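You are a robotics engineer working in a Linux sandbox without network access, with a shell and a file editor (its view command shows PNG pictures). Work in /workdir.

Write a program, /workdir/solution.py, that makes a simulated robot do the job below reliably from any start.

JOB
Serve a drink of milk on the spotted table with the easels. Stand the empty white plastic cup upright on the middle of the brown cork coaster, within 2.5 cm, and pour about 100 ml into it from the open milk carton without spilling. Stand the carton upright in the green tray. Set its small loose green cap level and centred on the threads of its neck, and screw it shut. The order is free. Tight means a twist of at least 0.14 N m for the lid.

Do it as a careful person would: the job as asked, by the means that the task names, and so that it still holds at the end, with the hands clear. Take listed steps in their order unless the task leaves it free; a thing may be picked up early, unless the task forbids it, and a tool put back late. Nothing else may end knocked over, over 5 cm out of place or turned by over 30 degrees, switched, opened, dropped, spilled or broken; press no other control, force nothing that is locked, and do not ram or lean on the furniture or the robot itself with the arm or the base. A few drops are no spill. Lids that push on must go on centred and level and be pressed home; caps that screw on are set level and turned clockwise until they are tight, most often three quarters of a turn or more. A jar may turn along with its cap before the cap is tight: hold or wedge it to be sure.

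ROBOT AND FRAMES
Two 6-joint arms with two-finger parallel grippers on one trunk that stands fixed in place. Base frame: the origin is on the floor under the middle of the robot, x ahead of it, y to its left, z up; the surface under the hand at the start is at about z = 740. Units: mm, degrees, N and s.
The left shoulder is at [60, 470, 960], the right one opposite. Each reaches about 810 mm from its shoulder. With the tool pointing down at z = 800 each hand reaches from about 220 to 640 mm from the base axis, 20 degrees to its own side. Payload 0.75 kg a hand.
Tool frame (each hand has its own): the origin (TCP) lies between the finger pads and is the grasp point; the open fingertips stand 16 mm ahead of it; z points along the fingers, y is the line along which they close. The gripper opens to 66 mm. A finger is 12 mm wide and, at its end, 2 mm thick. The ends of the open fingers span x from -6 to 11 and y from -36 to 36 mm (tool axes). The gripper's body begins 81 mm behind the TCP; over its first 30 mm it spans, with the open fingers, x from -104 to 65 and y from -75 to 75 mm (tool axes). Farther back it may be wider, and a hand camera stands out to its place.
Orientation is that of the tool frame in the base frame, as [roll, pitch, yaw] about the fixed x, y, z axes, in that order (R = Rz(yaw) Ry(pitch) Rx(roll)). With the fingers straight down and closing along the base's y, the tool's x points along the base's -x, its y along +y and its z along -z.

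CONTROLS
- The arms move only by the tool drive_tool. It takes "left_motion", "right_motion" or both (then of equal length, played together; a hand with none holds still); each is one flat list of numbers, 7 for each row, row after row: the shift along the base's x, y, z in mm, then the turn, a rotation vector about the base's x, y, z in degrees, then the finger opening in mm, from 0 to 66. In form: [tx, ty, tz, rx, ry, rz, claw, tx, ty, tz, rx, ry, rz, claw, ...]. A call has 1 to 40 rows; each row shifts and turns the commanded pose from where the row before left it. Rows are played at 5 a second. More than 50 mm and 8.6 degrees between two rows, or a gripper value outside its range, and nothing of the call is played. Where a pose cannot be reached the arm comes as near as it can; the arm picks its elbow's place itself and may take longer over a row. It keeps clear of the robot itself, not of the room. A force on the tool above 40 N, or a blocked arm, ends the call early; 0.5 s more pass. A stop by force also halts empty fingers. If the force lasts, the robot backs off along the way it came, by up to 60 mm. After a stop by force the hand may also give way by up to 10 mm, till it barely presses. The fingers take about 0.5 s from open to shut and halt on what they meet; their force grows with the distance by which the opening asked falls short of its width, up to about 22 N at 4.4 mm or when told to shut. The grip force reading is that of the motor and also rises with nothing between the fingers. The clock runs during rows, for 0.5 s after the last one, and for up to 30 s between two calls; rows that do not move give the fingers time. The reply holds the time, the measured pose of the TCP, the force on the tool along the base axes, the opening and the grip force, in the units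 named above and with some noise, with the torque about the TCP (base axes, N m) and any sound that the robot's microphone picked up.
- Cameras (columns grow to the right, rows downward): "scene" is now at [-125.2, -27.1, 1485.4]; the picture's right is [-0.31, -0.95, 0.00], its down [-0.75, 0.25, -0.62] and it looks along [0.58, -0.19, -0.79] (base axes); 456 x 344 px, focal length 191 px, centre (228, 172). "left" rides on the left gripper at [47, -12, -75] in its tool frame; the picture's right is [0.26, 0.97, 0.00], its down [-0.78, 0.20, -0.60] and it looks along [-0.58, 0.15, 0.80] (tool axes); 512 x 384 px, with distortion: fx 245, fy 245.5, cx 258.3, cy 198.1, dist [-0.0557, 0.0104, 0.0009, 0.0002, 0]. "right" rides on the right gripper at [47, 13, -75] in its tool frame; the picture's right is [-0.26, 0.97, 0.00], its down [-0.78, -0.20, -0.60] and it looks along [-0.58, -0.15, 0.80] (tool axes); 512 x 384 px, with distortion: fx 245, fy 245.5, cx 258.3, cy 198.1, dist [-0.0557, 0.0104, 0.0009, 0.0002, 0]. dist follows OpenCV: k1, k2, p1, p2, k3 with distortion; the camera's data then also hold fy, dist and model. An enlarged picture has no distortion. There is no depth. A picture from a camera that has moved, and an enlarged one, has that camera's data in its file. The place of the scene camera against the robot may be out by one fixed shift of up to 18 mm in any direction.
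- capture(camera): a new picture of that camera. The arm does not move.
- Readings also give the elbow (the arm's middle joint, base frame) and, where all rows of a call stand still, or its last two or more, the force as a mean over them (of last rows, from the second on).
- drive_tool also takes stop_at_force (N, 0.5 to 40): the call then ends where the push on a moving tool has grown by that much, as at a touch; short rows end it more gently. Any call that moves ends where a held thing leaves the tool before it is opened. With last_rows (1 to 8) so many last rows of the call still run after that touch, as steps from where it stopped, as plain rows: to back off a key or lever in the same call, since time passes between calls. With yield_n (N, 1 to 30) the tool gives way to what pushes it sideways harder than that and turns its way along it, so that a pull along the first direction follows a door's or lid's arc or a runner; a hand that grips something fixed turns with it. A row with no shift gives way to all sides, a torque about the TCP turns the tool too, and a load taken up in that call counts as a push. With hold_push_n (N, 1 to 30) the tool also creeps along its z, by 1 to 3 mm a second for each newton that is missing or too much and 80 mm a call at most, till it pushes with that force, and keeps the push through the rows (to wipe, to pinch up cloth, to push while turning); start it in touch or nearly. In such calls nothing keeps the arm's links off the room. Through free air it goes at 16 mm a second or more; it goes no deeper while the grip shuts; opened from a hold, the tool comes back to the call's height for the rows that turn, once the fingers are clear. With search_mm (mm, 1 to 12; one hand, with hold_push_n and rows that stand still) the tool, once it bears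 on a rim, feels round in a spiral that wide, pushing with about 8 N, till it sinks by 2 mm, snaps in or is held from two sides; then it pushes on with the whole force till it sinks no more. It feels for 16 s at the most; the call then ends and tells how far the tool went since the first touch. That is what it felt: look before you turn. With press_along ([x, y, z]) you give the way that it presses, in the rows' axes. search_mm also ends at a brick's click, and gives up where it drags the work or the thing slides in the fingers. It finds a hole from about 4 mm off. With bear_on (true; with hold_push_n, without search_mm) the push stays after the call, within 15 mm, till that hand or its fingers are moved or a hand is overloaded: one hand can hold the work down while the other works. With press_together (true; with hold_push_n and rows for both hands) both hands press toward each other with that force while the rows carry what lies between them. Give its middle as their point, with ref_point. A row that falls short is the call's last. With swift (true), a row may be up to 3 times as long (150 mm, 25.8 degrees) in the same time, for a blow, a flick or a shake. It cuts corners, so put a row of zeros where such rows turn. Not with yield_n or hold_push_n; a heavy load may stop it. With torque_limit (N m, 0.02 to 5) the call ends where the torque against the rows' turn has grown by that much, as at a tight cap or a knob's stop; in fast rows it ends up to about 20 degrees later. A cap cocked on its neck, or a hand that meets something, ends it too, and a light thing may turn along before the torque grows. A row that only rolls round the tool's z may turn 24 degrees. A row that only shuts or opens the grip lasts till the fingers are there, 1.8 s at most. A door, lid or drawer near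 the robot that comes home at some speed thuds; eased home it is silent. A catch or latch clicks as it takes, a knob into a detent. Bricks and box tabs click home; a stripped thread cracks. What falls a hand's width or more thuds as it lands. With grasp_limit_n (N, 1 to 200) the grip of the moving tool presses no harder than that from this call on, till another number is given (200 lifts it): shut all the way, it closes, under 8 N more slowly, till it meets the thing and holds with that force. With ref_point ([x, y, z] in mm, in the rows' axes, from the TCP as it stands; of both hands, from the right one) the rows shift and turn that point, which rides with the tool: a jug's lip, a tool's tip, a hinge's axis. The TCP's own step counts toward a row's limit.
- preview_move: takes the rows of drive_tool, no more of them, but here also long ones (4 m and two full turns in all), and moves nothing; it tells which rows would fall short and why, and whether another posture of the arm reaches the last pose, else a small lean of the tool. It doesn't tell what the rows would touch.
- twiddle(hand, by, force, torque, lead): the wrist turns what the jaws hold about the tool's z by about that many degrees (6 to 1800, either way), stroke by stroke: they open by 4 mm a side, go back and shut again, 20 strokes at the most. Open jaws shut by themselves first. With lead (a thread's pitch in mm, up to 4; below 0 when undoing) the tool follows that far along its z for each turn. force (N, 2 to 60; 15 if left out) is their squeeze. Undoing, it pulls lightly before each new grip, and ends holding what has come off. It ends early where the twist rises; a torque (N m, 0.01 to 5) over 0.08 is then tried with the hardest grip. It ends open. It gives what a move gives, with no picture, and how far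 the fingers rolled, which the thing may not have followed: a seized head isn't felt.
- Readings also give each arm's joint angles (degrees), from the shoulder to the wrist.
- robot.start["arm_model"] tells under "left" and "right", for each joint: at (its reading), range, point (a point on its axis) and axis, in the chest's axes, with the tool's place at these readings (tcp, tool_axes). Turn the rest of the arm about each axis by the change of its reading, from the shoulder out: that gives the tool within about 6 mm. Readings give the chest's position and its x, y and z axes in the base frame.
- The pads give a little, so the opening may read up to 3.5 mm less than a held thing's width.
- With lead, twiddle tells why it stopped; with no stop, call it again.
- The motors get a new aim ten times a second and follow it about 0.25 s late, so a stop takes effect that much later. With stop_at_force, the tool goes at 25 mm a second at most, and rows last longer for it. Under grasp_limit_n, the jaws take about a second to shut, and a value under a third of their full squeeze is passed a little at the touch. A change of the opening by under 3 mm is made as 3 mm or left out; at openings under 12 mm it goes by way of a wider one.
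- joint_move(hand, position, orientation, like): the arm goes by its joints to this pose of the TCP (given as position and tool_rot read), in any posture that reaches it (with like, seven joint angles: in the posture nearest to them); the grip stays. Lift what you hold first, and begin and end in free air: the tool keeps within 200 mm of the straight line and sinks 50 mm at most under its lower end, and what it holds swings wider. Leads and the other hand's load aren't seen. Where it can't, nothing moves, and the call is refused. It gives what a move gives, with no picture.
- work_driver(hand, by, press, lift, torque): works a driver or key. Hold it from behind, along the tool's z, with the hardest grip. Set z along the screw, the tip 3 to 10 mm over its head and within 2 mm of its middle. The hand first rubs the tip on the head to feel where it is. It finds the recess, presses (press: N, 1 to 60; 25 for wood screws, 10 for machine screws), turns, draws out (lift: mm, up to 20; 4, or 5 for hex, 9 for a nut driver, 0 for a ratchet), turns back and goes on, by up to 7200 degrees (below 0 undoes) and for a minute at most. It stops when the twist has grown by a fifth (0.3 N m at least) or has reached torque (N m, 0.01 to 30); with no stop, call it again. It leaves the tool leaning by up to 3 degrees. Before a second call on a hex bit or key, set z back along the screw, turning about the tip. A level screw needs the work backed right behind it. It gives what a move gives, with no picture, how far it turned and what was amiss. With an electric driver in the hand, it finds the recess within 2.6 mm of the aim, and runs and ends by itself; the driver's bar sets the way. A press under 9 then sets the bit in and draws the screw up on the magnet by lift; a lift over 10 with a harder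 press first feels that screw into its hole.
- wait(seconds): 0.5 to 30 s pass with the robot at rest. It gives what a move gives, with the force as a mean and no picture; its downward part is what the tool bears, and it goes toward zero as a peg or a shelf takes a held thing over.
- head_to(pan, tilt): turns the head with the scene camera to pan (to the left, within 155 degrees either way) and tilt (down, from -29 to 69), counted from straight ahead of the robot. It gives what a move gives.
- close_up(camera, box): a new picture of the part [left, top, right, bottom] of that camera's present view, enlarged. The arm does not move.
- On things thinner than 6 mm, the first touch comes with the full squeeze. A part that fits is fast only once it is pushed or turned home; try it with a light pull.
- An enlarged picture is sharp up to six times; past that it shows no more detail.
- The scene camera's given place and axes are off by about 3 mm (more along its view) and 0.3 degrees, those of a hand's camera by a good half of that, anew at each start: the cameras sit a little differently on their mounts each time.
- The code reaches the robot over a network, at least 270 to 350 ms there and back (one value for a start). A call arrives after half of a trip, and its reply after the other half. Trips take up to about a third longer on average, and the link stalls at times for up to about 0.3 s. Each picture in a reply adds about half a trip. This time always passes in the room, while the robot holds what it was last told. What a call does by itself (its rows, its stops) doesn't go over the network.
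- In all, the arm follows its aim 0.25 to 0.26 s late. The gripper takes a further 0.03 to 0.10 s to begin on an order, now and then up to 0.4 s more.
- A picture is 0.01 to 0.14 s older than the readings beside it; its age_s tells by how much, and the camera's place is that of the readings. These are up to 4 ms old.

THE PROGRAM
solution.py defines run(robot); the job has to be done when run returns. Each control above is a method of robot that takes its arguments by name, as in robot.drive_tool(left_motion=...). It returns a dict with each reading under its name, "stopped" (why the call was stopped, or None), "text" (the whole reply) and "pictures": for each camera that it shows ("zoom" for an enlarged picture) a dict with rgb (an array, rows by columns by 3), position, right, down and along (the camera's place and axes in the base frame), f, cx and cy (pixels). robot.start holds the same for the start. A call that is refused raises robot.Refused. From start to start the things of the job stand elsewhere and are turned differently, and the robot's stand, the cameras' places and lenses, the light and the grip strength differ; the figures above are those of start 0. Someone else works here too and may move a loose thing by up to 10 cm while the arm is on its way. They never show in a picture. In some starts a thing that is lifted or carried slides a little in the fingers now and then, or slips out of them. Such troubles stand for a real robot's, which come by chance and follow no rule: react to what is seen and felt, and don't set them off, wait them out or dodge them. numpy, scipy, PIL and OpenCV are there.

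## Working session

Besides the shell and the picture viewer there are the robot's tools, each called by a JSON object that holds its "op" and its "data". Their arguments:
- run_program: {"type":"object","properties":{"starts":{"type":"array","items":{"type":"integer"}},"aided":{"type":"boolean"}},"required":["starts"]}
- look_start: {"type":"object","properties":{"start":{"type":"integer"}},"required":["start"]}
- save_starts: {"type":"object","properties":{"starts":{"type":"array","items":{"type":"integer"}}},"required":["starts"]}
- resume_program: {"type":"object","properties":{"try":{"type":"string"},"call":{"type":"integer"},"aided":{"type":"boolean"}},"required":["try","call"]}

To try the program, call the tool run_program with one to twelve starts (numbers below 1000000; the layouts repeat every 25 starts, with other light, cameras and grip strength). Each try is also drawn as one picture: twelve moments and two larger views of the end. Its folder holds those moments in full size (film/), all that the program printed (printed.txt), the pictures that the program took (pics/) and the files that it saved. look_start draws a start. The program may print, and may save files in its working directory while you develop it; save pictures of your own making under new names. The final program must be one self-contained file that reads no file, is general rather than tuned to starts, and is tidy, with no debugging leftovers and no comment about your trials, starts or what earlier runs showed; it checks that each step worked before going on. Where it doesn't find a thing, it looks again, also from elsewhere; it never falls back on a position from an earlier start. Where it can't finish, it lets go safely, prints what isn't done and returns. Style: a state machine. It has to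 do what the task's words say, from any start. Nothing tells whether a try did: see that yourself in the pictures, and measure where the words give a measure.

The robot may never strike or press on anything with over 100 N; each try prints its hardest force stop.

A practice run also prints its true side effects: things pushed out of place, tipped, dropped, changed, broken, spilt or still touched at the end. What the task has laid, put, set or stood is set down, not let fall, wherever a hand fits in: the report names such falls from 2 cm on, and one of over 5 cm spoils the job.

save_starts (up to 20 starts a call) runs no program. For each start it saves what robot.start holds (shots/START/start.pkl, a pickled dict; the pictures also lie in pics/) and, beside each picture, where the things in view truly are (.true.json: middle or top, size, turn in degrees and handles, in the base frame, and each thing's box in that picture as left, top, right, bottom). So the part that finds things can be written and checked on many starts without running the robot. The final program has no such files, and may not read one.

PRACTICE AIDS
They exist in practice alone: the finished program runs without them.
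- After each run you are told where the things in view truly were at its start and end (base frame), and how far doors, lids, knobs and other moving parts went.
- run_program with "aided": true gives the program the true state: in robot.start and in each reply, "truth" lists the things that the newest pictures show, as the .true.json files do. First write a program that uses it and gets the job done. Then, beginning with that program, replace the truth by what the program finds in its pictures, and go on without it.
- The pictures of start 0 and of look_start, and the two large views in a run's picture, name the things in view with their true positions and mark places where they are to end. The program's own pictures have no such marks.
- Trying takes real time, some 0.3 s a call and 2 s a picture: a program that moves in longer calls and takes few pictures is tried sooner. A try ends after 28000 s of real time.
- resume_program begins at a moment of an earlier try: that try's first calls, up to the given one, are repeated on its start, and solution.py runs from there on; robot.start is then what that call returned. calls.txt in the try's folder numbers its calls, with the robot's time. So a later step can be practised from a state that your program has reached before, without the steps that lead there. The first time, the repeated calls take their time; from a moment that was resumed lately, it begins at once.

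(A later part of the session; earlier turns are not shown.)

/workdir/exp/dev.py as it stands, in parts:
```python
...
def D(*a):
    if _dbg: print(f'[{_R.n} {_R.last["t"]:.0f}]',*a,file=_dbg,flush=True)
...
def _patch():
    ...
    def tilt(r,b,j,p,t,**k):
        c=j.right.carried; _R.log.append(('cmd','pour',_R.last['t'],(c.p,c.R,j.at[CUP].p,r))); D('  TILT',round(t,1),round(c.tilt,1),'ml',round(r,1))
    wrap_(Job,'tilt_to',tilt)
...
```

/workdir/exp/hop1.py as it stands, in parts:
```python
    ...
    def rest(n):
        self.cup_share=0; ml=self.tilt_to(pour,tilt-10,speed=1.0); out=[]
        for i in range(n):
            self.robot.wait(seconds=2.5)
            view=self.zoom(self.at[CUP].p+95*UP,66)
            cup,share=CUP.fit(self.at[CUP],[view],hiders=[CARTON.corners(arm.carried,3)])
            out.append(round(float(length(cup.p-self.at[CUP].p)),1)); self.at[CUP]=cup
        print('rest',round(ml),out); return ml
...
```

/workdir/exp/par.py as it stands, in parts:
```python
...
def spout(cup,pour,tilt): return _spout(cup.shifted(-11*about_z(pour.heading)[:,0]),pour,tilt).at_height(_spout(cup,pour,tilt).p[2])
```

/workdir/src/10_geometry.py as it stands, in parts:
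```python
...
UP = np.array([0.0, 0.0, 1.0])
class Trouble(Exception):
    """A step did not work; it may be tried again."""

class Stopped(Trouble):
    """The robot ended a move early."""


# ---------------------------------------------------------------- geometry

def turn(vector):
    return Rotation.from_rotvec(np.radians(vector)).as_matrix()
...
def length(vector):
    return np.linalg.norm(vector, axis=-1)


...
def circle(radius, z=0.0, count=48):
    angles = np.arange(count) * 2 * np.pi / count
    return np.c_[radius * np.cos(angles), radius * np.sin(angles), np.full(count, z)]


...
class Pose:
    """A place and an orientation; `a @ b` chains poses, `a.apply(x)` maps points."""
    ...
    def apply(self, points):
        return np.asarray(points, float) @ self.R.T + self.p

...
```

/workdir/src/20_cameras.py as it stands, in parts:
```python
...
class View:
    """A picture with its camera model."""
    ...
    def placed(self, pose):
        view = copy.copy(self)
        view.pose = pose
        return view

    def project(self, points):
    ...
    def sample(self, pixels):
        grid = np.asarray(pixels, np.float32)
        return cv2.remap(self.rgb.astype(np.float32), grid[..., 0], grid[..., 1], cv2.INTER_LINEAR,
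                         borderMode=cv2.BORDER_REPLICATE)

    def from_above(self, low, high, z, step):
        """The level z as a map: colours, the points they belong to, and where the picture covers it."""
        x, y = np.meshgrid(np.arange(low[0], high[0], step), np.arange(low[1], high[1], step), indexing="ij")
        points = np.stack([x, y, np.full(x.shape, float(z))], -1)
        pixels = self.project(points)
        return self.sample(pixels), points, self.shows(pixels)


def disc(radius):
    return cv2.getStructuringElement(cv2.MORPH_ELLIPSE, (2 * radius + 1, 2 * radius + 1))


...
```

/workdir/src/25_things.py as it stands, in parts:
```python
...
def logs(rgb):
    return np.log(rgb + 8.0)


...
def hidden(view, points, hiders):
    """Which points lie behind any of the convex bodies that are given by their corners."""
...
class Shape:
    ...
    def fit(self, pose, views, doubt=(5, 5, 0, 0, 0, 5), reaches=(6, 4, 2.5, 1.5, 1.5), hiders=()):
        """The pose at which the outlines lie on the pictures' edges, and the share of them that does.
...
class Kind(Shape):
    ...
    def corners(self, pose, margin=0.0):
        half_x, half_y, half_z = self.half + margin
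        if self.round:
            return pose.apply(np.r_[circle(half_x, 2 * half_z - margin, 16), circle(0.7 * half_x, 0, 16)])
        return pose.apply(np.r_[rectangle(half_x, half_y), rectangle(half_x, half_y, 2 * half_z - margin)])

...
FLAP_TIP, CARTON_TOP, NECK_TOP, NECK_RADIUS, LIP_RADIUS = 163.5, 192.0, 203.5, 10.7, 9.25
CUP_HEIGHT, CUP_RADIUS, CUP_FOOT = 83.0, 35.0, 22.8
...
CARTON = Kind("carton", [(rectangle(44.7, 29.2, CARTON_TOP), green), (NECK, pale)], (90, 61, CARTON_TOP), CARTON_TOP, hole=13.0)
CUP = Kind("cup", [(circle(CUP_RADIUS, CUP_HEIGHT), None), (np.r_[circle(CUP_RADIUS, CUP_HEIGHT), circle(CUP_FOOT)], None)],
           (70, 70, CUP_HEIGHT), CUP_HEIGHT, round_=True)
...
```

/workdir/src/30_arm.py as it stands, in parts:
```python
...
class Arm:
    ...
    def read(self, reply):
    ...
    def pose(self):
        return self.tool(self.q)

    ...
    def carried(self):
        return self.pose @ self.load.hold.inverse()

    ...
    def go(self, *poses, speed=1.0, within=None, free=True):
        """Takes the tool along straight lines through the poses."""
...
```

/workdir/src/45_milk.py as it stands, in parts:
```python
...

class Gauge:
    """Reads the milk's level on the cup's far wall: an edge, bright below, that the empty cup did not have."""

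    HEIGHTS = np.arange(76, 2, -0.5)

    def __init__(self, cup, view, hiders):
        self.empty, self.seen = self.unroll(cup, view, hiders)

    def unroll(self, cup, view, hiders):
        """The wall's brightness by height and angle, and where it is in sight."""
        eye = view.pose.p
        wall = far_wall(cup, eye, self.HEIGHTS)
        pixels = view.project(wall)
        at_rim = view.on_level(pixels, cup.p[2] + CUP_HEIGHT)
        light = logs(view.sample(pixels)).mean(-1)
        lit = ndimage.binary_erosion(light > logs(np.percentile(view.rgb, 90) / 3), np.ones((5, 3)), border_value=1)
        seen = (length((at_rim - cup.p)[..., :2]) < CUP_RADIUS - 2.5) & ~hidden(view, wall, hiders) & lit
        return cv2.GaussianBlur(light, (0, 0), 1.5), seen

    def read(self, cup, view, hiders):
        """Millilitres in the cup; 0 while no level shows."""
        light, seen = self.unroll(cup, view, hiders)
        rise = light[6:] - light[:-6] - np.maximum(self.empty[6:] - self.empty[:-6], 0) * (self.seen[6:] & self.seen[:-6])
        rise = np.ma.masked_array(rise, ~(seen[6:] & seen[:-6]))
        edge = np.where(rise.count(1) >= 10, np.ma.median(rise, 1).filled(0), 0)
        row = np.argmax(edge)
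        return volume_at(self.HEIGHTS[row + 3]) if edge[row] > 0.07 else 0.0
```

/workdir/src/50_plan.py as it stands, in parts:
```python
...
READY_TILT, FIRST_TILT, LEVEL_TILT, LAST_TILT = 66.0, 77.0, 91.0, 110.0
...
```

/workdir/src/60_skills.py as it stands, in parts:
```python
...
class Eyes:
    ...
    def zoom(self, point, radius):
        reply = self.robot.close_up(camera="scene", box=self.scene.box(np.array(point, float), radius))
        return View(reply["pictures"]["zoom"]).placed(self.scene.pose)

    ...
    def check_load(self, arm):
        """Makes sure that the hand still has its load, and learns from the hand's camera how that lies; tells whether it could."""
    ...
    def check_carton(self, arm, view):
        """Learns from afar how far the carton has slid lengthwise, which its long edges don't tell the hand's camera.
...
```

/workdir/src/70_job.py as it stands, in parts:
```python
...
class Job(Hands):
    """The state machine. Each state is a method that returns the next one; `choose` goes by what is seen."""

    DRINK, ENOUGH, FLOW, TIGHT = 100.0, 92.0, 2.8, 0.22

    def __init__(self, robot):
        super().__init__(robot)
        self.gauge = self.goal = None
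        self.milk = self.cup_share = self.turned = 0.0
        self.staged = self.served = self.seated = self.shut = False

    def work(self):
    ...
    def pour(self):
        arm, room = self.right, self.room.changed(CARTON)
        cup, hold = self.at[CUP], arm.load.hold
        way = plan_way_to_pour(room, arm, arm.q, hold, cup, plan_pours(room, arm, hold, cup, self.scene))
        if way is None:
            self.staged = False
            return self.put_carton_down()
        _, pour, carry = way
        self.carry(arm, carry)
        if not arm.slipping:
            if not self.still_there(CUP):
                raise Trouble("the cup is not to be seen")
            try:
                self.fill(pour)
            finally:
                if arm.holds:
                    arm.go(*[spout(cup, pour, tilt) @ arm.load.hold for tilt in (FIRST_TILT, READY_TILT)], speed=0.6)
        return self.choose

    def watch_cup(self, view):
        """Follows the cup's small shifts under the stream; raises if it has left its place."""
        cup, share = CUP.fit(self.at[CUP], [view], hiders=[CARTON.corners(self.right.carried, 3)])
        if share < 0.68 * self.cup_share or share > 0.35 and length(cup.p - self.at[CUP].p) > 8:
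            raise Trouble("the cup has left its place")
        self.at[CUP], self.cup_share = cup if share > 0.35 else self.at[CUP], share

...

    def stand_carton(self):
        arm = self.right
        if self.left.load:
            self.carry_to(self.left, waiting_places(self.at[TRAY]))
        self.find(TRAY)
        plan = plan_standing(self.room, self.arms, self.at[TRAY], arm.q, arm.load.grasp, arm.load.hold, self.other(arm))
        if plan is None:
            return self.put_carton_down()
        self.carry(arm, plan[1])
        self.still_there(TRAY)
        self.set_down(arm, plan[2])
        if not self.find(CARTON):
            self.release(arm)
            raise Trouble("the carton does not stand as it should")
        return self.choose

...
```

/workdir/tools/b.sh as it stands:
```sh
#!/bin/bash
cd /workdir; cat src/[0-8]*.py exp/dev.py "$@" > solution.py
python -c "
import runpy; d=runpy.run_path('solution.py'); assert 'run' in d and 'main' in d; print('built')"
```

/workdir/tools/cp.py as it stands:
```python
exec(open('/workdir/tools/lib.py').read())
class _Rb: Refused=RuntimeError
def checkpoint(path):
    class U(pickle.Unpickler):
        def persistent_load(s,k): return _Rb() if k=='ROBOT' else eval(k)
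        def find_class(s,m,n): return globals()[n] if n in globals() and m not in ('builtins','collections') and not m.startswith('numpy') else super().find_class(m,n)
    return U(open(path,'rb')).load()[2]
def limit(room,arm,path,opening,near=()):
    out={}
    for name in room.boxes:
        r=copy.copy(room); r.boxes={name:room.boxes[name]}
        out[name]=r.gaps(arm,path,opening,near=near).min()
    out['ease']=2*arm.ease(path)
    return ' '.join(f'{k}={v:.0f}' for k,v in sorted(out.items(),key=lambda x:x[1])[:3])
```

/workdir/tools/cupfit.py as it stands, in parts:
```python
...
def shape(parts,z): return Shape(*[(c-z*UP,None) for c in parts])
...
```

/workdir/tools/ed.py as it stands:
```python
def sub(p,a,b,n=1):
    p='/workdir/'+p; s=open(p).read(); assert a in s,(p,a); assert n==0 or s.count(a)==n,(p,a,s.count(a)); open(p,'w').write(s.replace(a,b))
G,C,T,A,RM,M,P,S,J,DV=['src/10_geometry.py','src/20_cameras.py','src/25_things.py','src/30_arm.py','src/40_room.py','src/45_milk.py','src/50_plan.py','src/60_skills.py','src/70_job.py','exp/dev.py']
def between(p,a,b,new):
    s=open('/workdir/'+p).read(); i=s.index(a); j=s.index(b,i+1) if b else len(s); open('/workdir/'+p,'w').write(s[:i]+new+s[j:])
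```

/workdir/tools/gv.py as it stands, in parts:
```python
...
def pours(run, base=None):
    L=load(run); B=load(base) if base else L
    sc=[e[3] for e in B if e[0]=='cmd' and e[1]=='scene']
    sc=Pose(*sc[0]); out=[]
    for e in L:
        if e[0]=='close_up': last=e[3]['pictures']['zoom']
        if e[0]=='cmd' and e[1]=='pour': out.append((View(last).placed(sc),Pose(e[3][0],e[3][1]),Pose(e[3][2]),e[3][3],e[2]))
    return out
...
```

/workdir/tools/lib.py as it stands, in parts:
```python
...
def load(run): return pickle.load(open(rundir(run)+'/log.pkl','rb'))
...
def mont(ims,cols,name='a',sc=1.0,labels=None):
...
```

```bash
cd /workdir; cat > tools/onset.py <<'E'
exec(open('/workdir/tools/cp.py').read())
import os
cache='/workdir/exp/pours.pkl'
if not os.path.exists(cache):
    out={}
    for d in sorted(glob.glob('/workdir/runs/0[45]*_start*')):
        name=d.split('/')[-1]
        if not 47<=int(name[:3])<=50 or name[:3]=='049': continue
        cps=sorted((int(f.split('cp_')[1].split('_')[0]),f) for f in glob.glob(d+'/cp_*_pour.pkl'))
        if not cps: continue
        L=load(name); n=0; S=[]; job=None
        for e in L[1:]:
            if e[0]!='cmd':
                n+=1
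                if 'left_position' in e[3]: last=e[3]
                if e[0]=='close_up': z=e[3]['pictures']['zoom']
            elif e[1]=='pour':
                if job is None: job=checkpoint([f for k,f in cps if k<=n][-1])
                elif Pose(*e[3][:2]).tilt<70: break
                job.right.read(last); S.append((z,e[3],job.right.hulls()))
        if S: out[name[9:]]=(S,(job.scene.pose.p,job.scene.pose.R))
    pickle.dump(out,open(cache,'wb'))
O=pickle.load(open(cache,'rb'))
g=np.moveaxis(np.mgrid[-31:31.1:0.75,-31:31.1:0.75],0,-1); G3=np.concatenate([g,np.full(g.shape[:2]+(1,),CUP_HEIGHT)],-1)
for name,(S,sc) in O.items():
    prev=None;row=[]
    for z,(p,R,cup,ml),hulls in S:
        v=View(z).placed(Pose(*sc)); P=cup+G3; c=Pose(p,R)
        light=cv2.GaussianBlur(logs(v.sample(v.project(P))).mean(-1),(0,0),0.8)
        seen=(length(g)<31)&~hidden(v,P,[CARTON.corners(c,5),c.apply(np.r_[circle(20,190),circle(16,NECK_TOP+3)]),*hulls])
        fine=light-cv2.GaussianBlur(light,(0,0),4)
        if prev is not None:
            both=seen&prev[1]; row.append((c.tilt,ml,int(np.sum((fine-prev[0])[both]>0.06))))
        prev=fine,seen
    i=next((k for k,r in enumerate(row) if r[1]>0),len(row))
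    print(name.ljust(5),'dry',max(r[2] for r in row[1:max(i-6,2)] if r[0]>88 or 1*(r is row[1])),'|',' '.join(str(r[2]) for r in row[max(i-6,0):i]),'|',' '.join(f'{r[1]:.0f}:{r[2]}' for r in row[i:i+4]))
E
python3 tools/onset.py
```

```text
126   dry 372 | 26 55 62 186 159 189 | 25:240 33:279 46:376 62:507
135   dry 0 | 19 18 67 80 49 114 | 20:195 27:210 32:185 43:305
136   dry 0 | 100 81 128 201 267 198 | 46:432 48:379 60:455 70:440
137   dry 169 | 96 117 161 172 274 353 | 32:282 0:306 47:329 57:274
140   dry 1 | 0 0 90 150 166 223 | 43:252 0:195 53:321 54:254
145   dry 76 | 40 179 195 101 212 233 | 51:406 55:362 69:390 79:397
148   dry 266 | 64 44 174 241 352 276 | 20:527 34:822 37:487 53:504
154   dry 108 | 62 14 93 56 91 126 | 23:352 0:273 21:173 43:314
159   dry 84 | 0 0 151 11 128 150 | 34:181 42:277 42:332 53:427
160   dry 186 | 115 126 79 171 207 113 | 19:488 32:384 46:426 60:500
161   dry 79 | 69 169 237 217 234 344 | 51:323 57:421 68:547 73:537
163   dry 0 | 0 0 0 31 109 69 | 10:123 20:278 31:327 42:309
200   dry 0 | 0 0 62 85 116 189 | 13:304 18:231 26:308 42:355
203   dry 30 | 18 66 163 155 202 191 | 27:264 50:429 57:525 60:345
205   dry 0 | 0 0 0 74 95 192 | 4:208 8:310 22:324 29:295
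207   dry 0 | 0 0 0 0 25 7 | 12:165 0:288 0:150 27:154
208   dry 0 | 2 17 86 98 103 161 | 33:215 47:336 57:406 68:389
214   dry 275 | 24 157 85 50 104 168 | 3:103 0:235 0:200 11:568
216   dry 0 | 0 0 23 66 105 146 | 24:178 34:188 45:225 51:277
218   dry 106 | 126 5 211 127 266 208 | 11:460 17:356 32:682 45:530
219   dry 387 | 218 135 80 250 144 269 | 22:612 23:319 24:345 45:623
221   dry 0 | 0 0 27 43 143 159 | 15:133 22:229 30:270 39:312
224   dry 459 | 242 216 91 305 288 253 | 32:386 0:462 25:494 26:207
1001  dry 0 | 0 9 59 26 181 136 | 32:256 47:409 57:281 59:95
1004  dry 71 | 4 46 66 72 160 87 | 23:233 0:225 0:182 26:244
1006  dry 89 | 108 83 116 95 134 311 | 34:455 46:570 52:401 61:448
1009  dry 83 | 49 70 110 171 254 271 | 46:342 75:368 83:338 88:206
1010  dry 235 | 4 73 96 72 156 217 | 27:210
1011  dry 161 | 20 30 12 336 173 305 | 36:292 40:500 31:362 52:416
1012  dry 181 | 8 77 45 157 153 189 | 27:272 0:373 37:378 39:376
1013  dry 0 | 0 0 0 30 80 53 | 9:108 5:112 25:291 32:306
1017  dry 443 | 183 143 5 240 555 207 | 26:354 18:403 30:591 38:483
1020  dry 153 | 40 180 193 103 250 333 | 50:291 60:418 68:267 76:320
1022  dry 535 | 143 110 69 400 260 457 | 64:485 0:749 0:490 0:680
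```

```bash
cd /workdir; sed -i 's/^    print(name.ljust(5),.*/    print(name.ljust(5),f"{row[i-1][0]:.0f}"," ".join(str(r[2]) for r in row[1:i]),"|",row[i][1].round())/' tools/onset.py; python3 tools/onset.py
```

```text
126   95 372 330 375 262 299 161 252 268 221 101 118 95 101 12 95 23 60 58 26 55 62 186 159 189 | 25.0
135   97 0 0 0 0 0 0 0 0 0 0 0 0 0 0 0 0 0 0 0 0 0 0 0 19 18 67 80 49 114 | 20.0
136   95 0 0 0 0 0 0 0 0 0 0 0 0 0 0 0 0 0 0 100 81 128 201 267 198 | 46.0
137   97 169 52 140 97 198 88 24 46 24 154 231 40 71 143 96 44 76 61 60 33 60 36 42 96 117 161 172 274 353 | 32.0
140   96 0 0 1 0 0 0 0 2 0 0 0 0 0 0 0 0 0 0 0 1 0 0 90 150 166 223 | 43.0
145   96 76 0 38 22 15 4 0 0 0 0 0 0 0 0 0 0 0 0 0 8 40 179 195 101 212 233 | 51.0
148   94 21 0 0 37 121 6 179 54 195 71 235 57 213 60 102 266 64 44 174 241 352 276 | 20.0
154   95 0 0 0 0 0 0 0 0 2 0 22 0 108 7 83 0 6 24 62 14 93 56 91 126 | 23.0
159   96 84 0 2 5 0 0 0 0 0 0 0 0 0 0 0 0 0 0 0 0 0 0 151 11 128 150 | 34.0
160   94 0 42 92 9 78 9 28 8 141 56 196 80 166 157 28 186 115 126 79 171 207 113 | 19.0
161   96 0 0 0 0 0 0 0 0 0 0 0 1 0 34 0 79 0 68 0 37 69 169 237 217 234 344 | 51.0
163   95 0 0 0 0 0 0 0 0 0 0 0 0 0 0 0 0 0 0 0 0 0 31 109 69 | 10.0
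200   97 0 0 0 0 0 0 0 0 0 0 0 0 0 0 0 0 0 0 0 0 0 0 0 0 62 85 116 189 | 13.0
203   95 0 0 0 0 0 0 0 0 0 0 0 0 3 0 5 0 30 0 18 66 163 155 202 191 | 27.0
205   95 0 0 0 0 0 0 0 0 0 0 0 0 0 0 0 0 0 0 0 0 0 74 95 192 | 4.0
207   94 0 0 0 0 0 0 0 0 0 0 0 0 0 0 0 0 0 0 0 0 0 25 7 | 12.0
208   95 0 0 0 0 0 0 0 0 0 0 0 0 0 0 0 0 0 0 0 2 17 86 98 103 161 | 33.0
214   94 2 78 28 2 24 200 51 209 55 240 78 220 110 275 33 192 24 157 85 50 104 168 | 3.0
216   94 0 0 0 0 0 0 0 0 0 0 0 0 0 0 0 0 0 0 23 66 105 146 | 24.0
218   94 0 0 0 0 0 0 0 0 0 0 0 0 45 0 106 0 126 5 211 127 266 208 | 11.0
219   95 177 381 120 162 14 64 252 22 207 90 195 23 386 64 269 131 91 28 387 218 135 80 250 144 269 | 22.0
221   94 0 0 0 0 0 0 0 0 0 0 0 0 0 0 0 0 0 0 0 27 43 143 159 | 15.0
224   97 323 433 102 169 131 178 85 89 133 383 179 115 456 217 189 459 235 137 153 267 243 105 242 216 91 305 288 253 | 32.0
1001  94 0 0 0 0 0 0 0 0 0 0 0 0 0 0 0 0 0 9 59 26 181 136 | 32.0
1004  96 0 0 0 0 0 0 0 0 0 2 7 0 7 35 0 71 10 67 33 4 46 66 72 160 87 | 23.0
1006  96 0 0 0 0 0 0 0 0 0 0 7 6 0 65 0 89 29 13 25 108 83 116 95 134 311 | 34.0
1009  96 0 0 0 0 0 0 0 0 0 0 0 0 0 0 0 0 0 24 83 49 70 110 171 254 271 | 46.0
1010  96 235 149 216 259 187 85 51 225 131 187 99 51 177 1 78 120 31 95 24 97 4 73 96 72 156 217 | 27.0
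1011  96 0 0 0 0 0 0 0 0 0 0 0 0 22 0 81 0 103 8 161 40 47 20 30 12 336 173 305 | 36.0
1012  94 181 190 197 142 82 139 31 42 55 63 38 112 87 10 52 77 29 8 77 45 157 153 189 | 27.0
1013  95 0 0 0 0 0 0 0 0 0 0 0 0 0 0 0 0 0 0 0 0 30 80 53 | 9.0
1017  96 127 117 345 130 355 145 355 172 412 200 399 210 443 208 72 384 180 398 162 77 183 143 5 240 555 207 | 26.0
1020  96 153 133 45 69 24 39 39 2 4 4 0 0 0 0 0 0 0 0 0 0 18 0 40 180 193 103 250 333 | 50.0
1022  95 535 334 257 485 230 311 484 275 10 562 378 629 290 481 312 260 374 303 143 110 69 400 260 457 | 64.0
```

```bash
cd /workdir; cat > tools/onset2.py <<'E'
exec(open('/workdir/tools/cp.py').read())
O=pickle.load(open('/workdir/exp/pours.pkl','rb'))
g=np.moveaxis(np.mgrid[-36:36.1:0.75,-36:36.1:0.75],0,-1); G3=np.concatenate([g,np.full(g.shape[:2]+(1,),CUP_HEIGHT)],-1)
ims=[];lab=[]
for name,(S,sc) in O.items():
    row=[]
    for k,(z,(p,R,cup,ml),hulls) in enumerate(S[1:]):
        v=View(z).placed(Pose(*sc)); P=cup+G3; c=Pose(p,R)
        light=cv2.GaussianBlur(logs(v.sample(v.project(P))).mean(-1),(0,0),0.8)
        lit=ndimage.binary_erosion(light>logs(np.percentile(v.rgb,90)/3),disc(6),border_value=1)
        seen=(length(g)<30)&lit&~hidden(v,P,[CARTON.corners(c,6),c.apply(np.r_[circle(20,190),circle(16,NECK_TOP+4)]),*hulls])
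        top=cv2.morphologyEx(light,cv2.MORPH_TOPHAT,disc(4))
        row.append((c.tilt,ml,int(np.sum(top[seen]>0.09))))
        if name in sys.argv[1:] and k in (12,17,21): ims+=[np.exp(light)*(0.6+0.4*seen)*1.4,top*1500*seen]; lab+=[f'{name} {k}','']
    i=next((k for k,r in enumerate(row) if r[1]>0),len(row))
    print(name.ljust(5),f"{row[i-1][0]:.0f}"," ".join(str(r[2]) for r in row[:i]),"|",row[i][1].round())
if ims: mont(ims,6,sc=2,labels=lab)
E
python3 tools/onset2.py
```

```text
126   95 0 0 0 0 0 0 0 0 0 0 0 0 0 0 0 0 0 0 0 0 5 24 160 39 190 | 25.0
135   97 0 0 0 0 0 0 0 0 0 0 0 0 0 0 0 0 0 0 0 0 0 0 0 0 12 9 58 80 35 100 | 20.0
136   95 0 0 0 0 0 0 0 0 0 0 0 0 0 0 0 0 0 0 0 64 65 151 65 101 153 | 46.0
137   97 0 0 0 0 0 0 0 0 0 0 0 0 0 0 0 0 0 0 0 0 0 0 0 0 6 44 78 109 125 173 | 32.0
140   96 0 0 0 0 0 0 0 0 0 0 0 0 0 0 0 0 0 0 0 0 0 0 0 97 143 184 163 | 43.0
145   96 2 0 0 0 1 0 0 0 0 0 0 0 0 0 0 0 0 0 0 0 0 13 202 111 98 138 228 | 51.0
148   94 0 0 0 0 0 0 0 0 0 0 0 0 0 0 0 0 0 0 0 37 152 104 261 | 20.0
154   95 0 0 0 0 0 0 0 0 0 0 0 0 0 0 0 0 0 0 0 0 0 73 46 9 117 | 23.0
159   96 0 0 0 0 0 0 0 0 0 0 0 0 0 0 0 0 0 0 0 0 0 0 0 137 0 126 154 | 34.0
160   94 0 0 0 0 0 0 0 0 0 0 0 0 0 0 0 0 0 0 19 47 182 24 118 | 19.0
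161   96 0 0 0 0 0 0 0 0 0 0 0 0 0 0 0 0 0 0 0 0 33 15 180 21 199 235 162 | 51.0
163   95 0 0 0 0 0 0 0 0 0 0 0 0 0 0 0 0 0 0 0 0 0 0 28 112 56 | 10.0
200   97 0 0 0 0 0 0 0 0 0 0 0 0 0 0 0 0 0 0 0 0 0 0 0 0 0 48 66 88 103 | 13.0
203   95 0 0 0 0 0 0 0 0 0 0 0 0 0 0 0 0 0 0 0 0 62 122 163 55 151 | 27.0
205   95 0 0 0 0 0 0 0 0 0 0 0 0 0 0 0 0 0 0 0 0 0 0 48 85 195 | 4.0
207   94 0 0 0 0 0 0 0 0 0 0 0 0 0 0 0 0 0 0 0 0 0 0 13 3 | 12.0
208   95 0 0 0 0 0 0 0 0 0 0 0 0 0 0 0 0 0 0 0 0 2 3 80 115 145 197 | 33.0
214   94 0 0 0 0 0 0 0 0 0 0 0 0 0 0 0 0 0 0 0 0 2 0 29 | 3.0
216   94 0 0 0 0 0 0 0 0 0 0 0 0 0 0 0 0 0 0 0 15 61 96 139 | 24.0
218   94 0 0 0 0 0 0 0 0 0 0 0 0 0 0 0 0 0 0 0 22 78 4 158 | 11.0
219   95 0 0 0 0 0 0 0 0 0 0 0 0 0 0 0 0 0 0 0 0 0 28 46 103 40 141 | 22.0
221   94 0 0 0 0 0 0 0 0 0 0 0 0 0 0 0 0 0 0 0 0 10 35 150 111 | 15.0
224   97 0 0 0 0 0 0 0 0 0 0 0 0 0 0 0 0 0 0 0 0 0 0 0 0 0 3 13 64 58 | 32.0
1001  94 0 0 0 0 0 0 0 0 0 0 0 0 0 0 0 0 0 0 0 40 11 203 127 | 32.0
1004  96 0 0 0 0 0 0 0 0 0 0 0 0 0 0 0 0 0 0 0 0 0 31 0 60 111 94 | 23.0
1006  96 0 0 0 0 0 0 0 0 0 0 0 0 0 0 0 0 0 0 0 0 0 81 98 73 131 177 | 34.0
1009  96 0 0 0 0 0 0 0 0 0 0 0 0 0 0 0 0 0 0 16 56 36 62 116 254 154 193 | 46.0
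1010  96 0 0 0 0 0 0 0 0 0 0 0 0 0 0 0 0 0 0 0 0 0 0 0 4 43 73 66 | 27.0
1011  96 0 0 0 0 0 0 0 0 0 0 0 0 0 0 0 0 0 0 0 0 0 15 0 22 2 127 105 34 | 36.0
1012  94 0 0 0 0 0 0 0 0 0 0 0 0 0 0 0 0 0 18 0 7 28 141 111 98 | 27.0
1013  95 0 0 0 0 0 0 0 0 0 0 0 0 0 0 0 0 0 0 0 0 0 11 98 35 | 9.0
1017  96 0 0 0 0 0 0 0 0 0 0 0 0 0 0 0 0 0 0 0 0 0 0 0 0 126 160 124 | 26.0
1020  96 0 0 0 0 0 0 0 0 0 0 0 0 0 0 0 0 0 0 0 0 0 0 0 15 191 104 103 264 78 | 50.0
1022  95 0 0 0 0 0 0 2 0 0 0 0 0 0 2 17 1 0 0 0 0 0 0 0 0 0 | 64.0
```

```bash
cd /workdir; grep "  go r" runs/053_start1013/debug.txt | tail -12 | cut -c1-120; python3 - <<'E'
import re,glob,numpy as np
E=[]
for f in sorted(glob.glob('/workdir/runs/050_start*/debug.txt')):
    r=[(float(a),float(b)) for a,b in re.findall(r'TILT (\S+) (\S+) ml',open(f).read())]
    e=[b-a for (a0,_),(a,b) in zip(r,r[1:]) if a>91.5 and 0<=a-a0<0.6]
    if e: print(f.split('/')[3],np.round(e[:18],1),np.std(e).round(2))
exec(open('/workdir/tools/lib.py').read())
L=load('053_start1013')
for e in L[-62:-30]:
    if e[0] in('drive_tool','wait'): print(e[0],e[3]['t'],e[3]['right_joint angles'],e[3]['right_position'])
E
```

```text
[112 258]   go r [ 418.8 -192.5  874.4] gap [ 0.7  0.5  1.   0.1 -0.2  0. ] calls 1 open 60.3 F [-3.5 -2.1 -6.3]
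[118 266]   go r [ 418.8 -192.6  874.8] gap [-0.8 -0.9 -0.5 -0.   0.3 -0.1] calls 1 open 60.3 F [-2.7 -0.5 -5.4]
[124 275]   go r [ 418.6 -192.6  875.1] gap [ 1.4 -0.1  0.7  0.  -0.4 -0.1] calls 1 open 60.3 F [-5.  -0.2 -7. ]
[130 284]   go r [ 418.6 -192.8  875.4] gap [-1.1  0.1 -0.6  0.1  0.4  0. ] calls 1 open 60.3 F [ 0.9  0.4 -8.8]
[136 292]   go r [ 418.4 -192.5  875.8] gap [ 0.6 -0.3 -0.6 -0.1 -0.1 -0.2] calls 1 open 60.3 F [-4.3 -2.2 -5.5]
[142 301]   go r [ 418.3 -192.5  876.1] gap [-0.3 -0.4 -0.5  0.1  0.   0. ] calls 1 open 60.3 F [ 5.4  1.8 -9.8]
[148 310]   go r [ 418.2 -192.5  876.4] gap [-0.   0.  -1.8 -0.2  0.3  0. ] calls 1 open 60.3 F [ 0.7 -1.7 -5.8]
[154 318]   go r [ 418.1 -192.5  876.8] gap [ 0.2 -0.5 -0.9  0.1  0.4 -0.2] calls 1 open 60.3 F [-0.2  0.4 -6.8]
[160 327]   go r [ 418.  -192.5  877.1] gap [-0.6  0.4 -1.7 -0.2  0.3  0.2] calls 1 open 60.3 F [ 0.8 -0.6 -6.9]
[166 335]   go r [ 417.9 -192.6  877.4] gap [ 1.5 -1.7 -0.2  0.2  0.1 -0.3] calls 1 open 60.3 F [-5.3  0.4 -5.1]
[172 344]   go r [ 417.8 -192.5  877.8] gap [-1.7  0.5 -1.2  0.1  0.4  0.2] calls 1 open 60.3 F [ 0.6  0.4 -6. ]
[178 355]   go r [ 415.3 -193.2  883.8] gap [ 1.1 -0.4  1.3 -0.  -0.7 -0.1] calls 1 open 60.3 F [ -0.4  -0.4 -10. ]
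050_start1001 [-0.3 -0.1 -0.1 -0.4 -0.1  0.2  0.1  0.6  0.  -0.1 -0.2 -0.1  0.2 -0.1] 0.24
050_start1004 [ 0.   0.1  0.2  0.  -0.2  0.   0.2  0.2  0.   0.  -0.4  0.   0.1  0.1
  0.1  0.2  0.3] 0.16
050_start1006 [ 0.3  0.2  0.2 -0.1  0.   0.  -0.1  0.3  0.1  0.5 -0.1  0.2  0.2 -0.5
 -0.3 -0.1  0.   0.1] 0.23
050_start1009 [0.  0.3 0.2 0.2 0.3 0.2 0.3 0.1 0.1 0.1 0.3 0.2 0. ] 0.1
050_start1010 [-0.3 -0.3 -0.1  0.  -0.3 -0.2 -0.4  0.1 -0.2  0.2  0.2  0.2  0.1 -0.3
  0.1  0.1] 0.21
050_start1011 [-0.2  0.  -0.3  0.   0.1  0.3  0.2  0.2 -0.2  0.1 -0.2  0.1 -0.2  0.1
 -0.3 -0.2  0.4  0. ] 0.22
050_start1012 [ 0.  -0.2 -0.1 -0.1 -0.1  0.  -0.3  0.1 -0.3  0.3  0.2 -0.2 -0.2 -0.2
 -0.3 -0.3  0. ] 0.17
050_start1013 [ 0.5  0.  -0.1  0.   0.4  0.7  0.2  0.1  0.   0.1  0.   0.4  0.   0.4
  0.1  0.4  0.3  0.5] 0.22
050_start1017 [ 0.2  0.  -0.2  0.   0.1  0.3 -0.1  0.  -0.2 -0.2 -0.1  0.  -0.1 -0.2
 -0.2  0.  -0.1  0.1] 0.14
050_start1020 [-0.2  0.5 -0.2 -0.2  0.2 -0.1  0.3  0.   0.1  0.2  0.3 -0.3  0.5 -0.5
  0.5 -0.1  0.3  0.1] 0.28
050_start1022 [ 0.   0.5  0.   0.1 -0.1  0.2 -0.3 -0.1  0.6 -0.2  0.2 -0.1  0.3  0.
  0.2 -0.1  0.   0.5] 0.26
wait 295.1 [13.8, 39.5, 0.0, 119.6, -65.5, -85.9, -80.2] [430.4, -192.4, 889.1]
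wait 298.3 [13.8, 39.5, 0.0, 119.6, -65.5, -85.8, -80.2] [430.4, -192.1, 889.2]
drive_tool 300.8 [13.8, 39.5, 0.0, 119.6, -65.5, -85.8, -80.5] [430.6, -192.3, 889.3]
wait 303.9 [13.8, 39.4, 0.0, 119.7, -65.5, -85.8, -80.5] [430.5, -192.4, 889.2]
wait 306.9 [13.8, 39.4, 0.0, 119.7, -65.5, -85.7, -80.5] [430.4, -192.4, 889.2]
drive_tool 309.6 [13.7, 39.4, 0.0, 119.7, -65.4, -86.2, -81.0] [430.0, -192.8, 890.8]
wait 312.6 [13.8, 39.4, 0.0, 119.7, -65.4, -86.2, -81.0] [430.3, -192.7, 890.9]
wait 315.6 [13.8, 39.4, 0.0, 119.6, -65.4, -86.2, -81.0] [430.5, -192.6, 891.1]
drive_tool 318.1 [13.8, 39.4, 0.0, 119.6, -65.7, -86.0, -81.2] [429.9, -192.2, 890.4]
wait 321.1 [13.8, 39.4, 0.0, 119.6, -65.7, -86.0, -81.1] [430.1, -192.3, 890.5]
wait 324.2 [13.7, 39.4, 0.0, 119.5, -65.7, -86.0, -81.1] [430.2, -192.3, 890.7]
```

```bash
cd /workdir; cat > /tmp/e.py <<'E'
exec(open('/workdir/tools/ed.py').read())
sub(G,'''class Stopped(Trouble):
    """The robot ended a move early."""
''','''class Stopped(Trouble):
    """The robot ended a move early."""


class CupGone(Trouble):
    """The cup is no longer under the spout."""
''')
sub(M,'''class Gauge:''','''def lit(view, light, margin):
    """Where a map of brightness stays clear of the black hand."""
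    return ndimage.binary_erosion(light > logs(np.percentile(view.rgb, 90) / 3), margin, border_value=1)


def shows_stream(cup, view, hiders):
    """Whether falling milk, a thin bright line, crosses the cup's mouth."""
    colour, points, _ = view.from_above(cup.p - 36, cup.p + 36, cup.p[2] + CUP_HEIGHT, 0.75)
    light = cv2.GaussianBlur(logs(colour).mean(-1), (0, 0), 0.8)
    seen = (length((points - cup.p)[..., :2]) < CUP_RADIUS - 5) & ~hidden(view, points, hiders) & lit(view, light, disc(6))
    return np.sum(cv2.morphologyEx(light, cv2.MORPH_TOPHAT, disc(4))[seen] > 0.09) > 5


class Gauge:''')
sub(M,'''        lit = ndimage.binary_erosion(light > logs(np.percentile(view.rgb, 90) / 3), np.ones((5, 3)), border_value=1)
        seen = (length((at_rim - cup.p)[..., :2]) < CUP_RADIUS - 2.5) & ~hidden(view, wall, hiders) & lit
''','''        seen = (length((at_rim - cup.p)[..., :2]) < CUP_RADIUS - 2.5) & ~hidden(view, wall, hiders) & lit(view, light, np.ones((5, 3)))
''')
sub(J,"    DRINK, ENOUGH, FLOW, TIGHT = 100.0, 92.0, 2.8, 0.22","    DRINK, ENOUGH, TIGHT = 100.0, 92.0, 0.22")
sub(J,"        self.milk = self.cup_share = self.turned = 0.0","        self.milk = self.cup_share = self.streamed_at = self.turned = 0.0")
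sub(J,'''                self.fill(pour)
            finally:''','''                self.fill(pour)
            except CupGone as trouble:
                print(f"pour: {trouble}")
                self.goal = arm.load.origin
            finally:''')
between(J,"    def watch_cup","    def stand_carton",'''    def watch_cup(self, view, least):
        """Follows the cup's small shifts under the stream; raises unless the `least` share of it shows in its place."""
        cup, share = CUP.fit(self.at[CUP], [view], hiders=[CARTON.corners(self.right.carried, 3)])
        if share < least or share > 0.35 and length(cup.p - self.at[CUP].p) > 8:
            raise CupGone("the cup has left its place")
        self.at[CUP], self.cup_share = cup if share > 0.35 else self.at[CUP], share

    def tilt_to(self, pour, tilt, speed=0.4):
        """Tilts the carton over the cup and looks: where the cup is, how the carton lies in the hand, and what the milk does."""
        arm = self.right
        same_view = abs(tilt - arm.carried.tilt) < 4
        arm.go(spout(self.at[CUP], pour, tilt) @ arm.load.hold, speed=speed)
        view = self.zoom(self.at[CUP].p + 95 * UP, 66)
        self.watch_cup(view, max(0.68 * self.cup_share * same_view, 0.25) * (tilt > READY_TILT))
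        self.check_load(arm)
        self.check_carton(arm, view)
        cup, carton = self.at[CUP], arm.carried
        neck = carton.apply(np.r_[circle(20, CARTON_TOP - 2), circle(16, NECK_TOP + 4)])
        if shows_stream(cup, view, [CARTON.corners(carton, 6), neck, *arm.hulls()]):
            self.streamed_at = arm.time
        hiders = [CARTON.corners(carton, 3), *arm.hulls()]
        if tilt <= READY_TILT and not self.milk:
            self.gauge = Gauge(cup, view, hiders)
        return self.gauge.read(cup, view, hiders)

    def fill(self, pour):
        """Tilts on by steps, stops ahead of the mark, and reads the level at rest.

        Once milk runs, the steps are small enough for a thin stream: a thick one shakes the light cup.
        """
        tilt, step, flow = FIRST_TILT, 0.0, 0.0
        self.milk = self.tilt_to(pour, READY_TILT) or self.milk
        for _ in range(260):
            since = self.right.time
            seen = self.tilt_to(pour, tilt)
            span = self.right.time - since
            if self.milk:
                surprise = np.clip(seen - self.milk - flow * span, -10, 20) if seen else 0.0
                self.milk, flow = self.milk + flow * span + 0.7 * surprise, max(flow + 0.3 * surprise / span, 0)
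            else:
                self.milk, flow = seen, 8 * step * (seen > 0)
            dry = tilt >= LAST_TILT and flow < 0.5
            if self.milk + (0.5 + span / 2) * flow > self.DRINK or dry:
                levels = [self.tilt_to(pour, tilt - back, speed=1.0) for back in (14, 11, 8)]
                self.milk = np.median([level for level in levels if level] or seen)
                self.served = self.milk > self.ENOUGH or dry
                if self.served:
                    return
            else:
                running = flow > 0.7 or self.right.time - self.streamed_at < 2.5 * span
                step = 0.15 if running else 0.9 if tilt < LEVEL_TILT else 0.4
                tilt = min(tilt + step, LAST_TILT)
        raise Trouble("the cup does not fill")

''')
sub(DV,"D('  TILT',round(t,1),round(c.tilt,1),'ml',round(r,1))","D('  TILT',round(t,2),round(c.tilt,1),'ml',round(r,1),'S'*(j.streamed_at==j.right.time))")
E
python3 /tmp/e.py; tools/b.sh; grep -n "FLOW" src/*.py; python3 - <<'E'
exec(open('/workdir/tools/cp.py').read())
O=pickle.load(open('/workdir/exp/pours.pkl','rb'))
for name in ('135','219','1017','224'):
    S,sc=O[name]; row=''
    for z,(p,R,cup,ml),hulls in S:
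        v=View(z).placed(Pose(*sc)); c=Pose(p,R)
        row+='S' if shows_stream(Pose(cup),v,[CARTON.corners(c,6),c.apply(np.r_[circle(20,190),circle(16,NECK_TOP+4)]),*hulls]) else '.'
    print(name,row)
E
```

```text
built
135 .........................SSSSSSSSSSSSSSSSSS..
219 ......................SSSSSSSSSSSSSSSS...
1017 .........................SSSSSSSSSSSS...
224 ...........................SSSSSSSSSSSSS...
```

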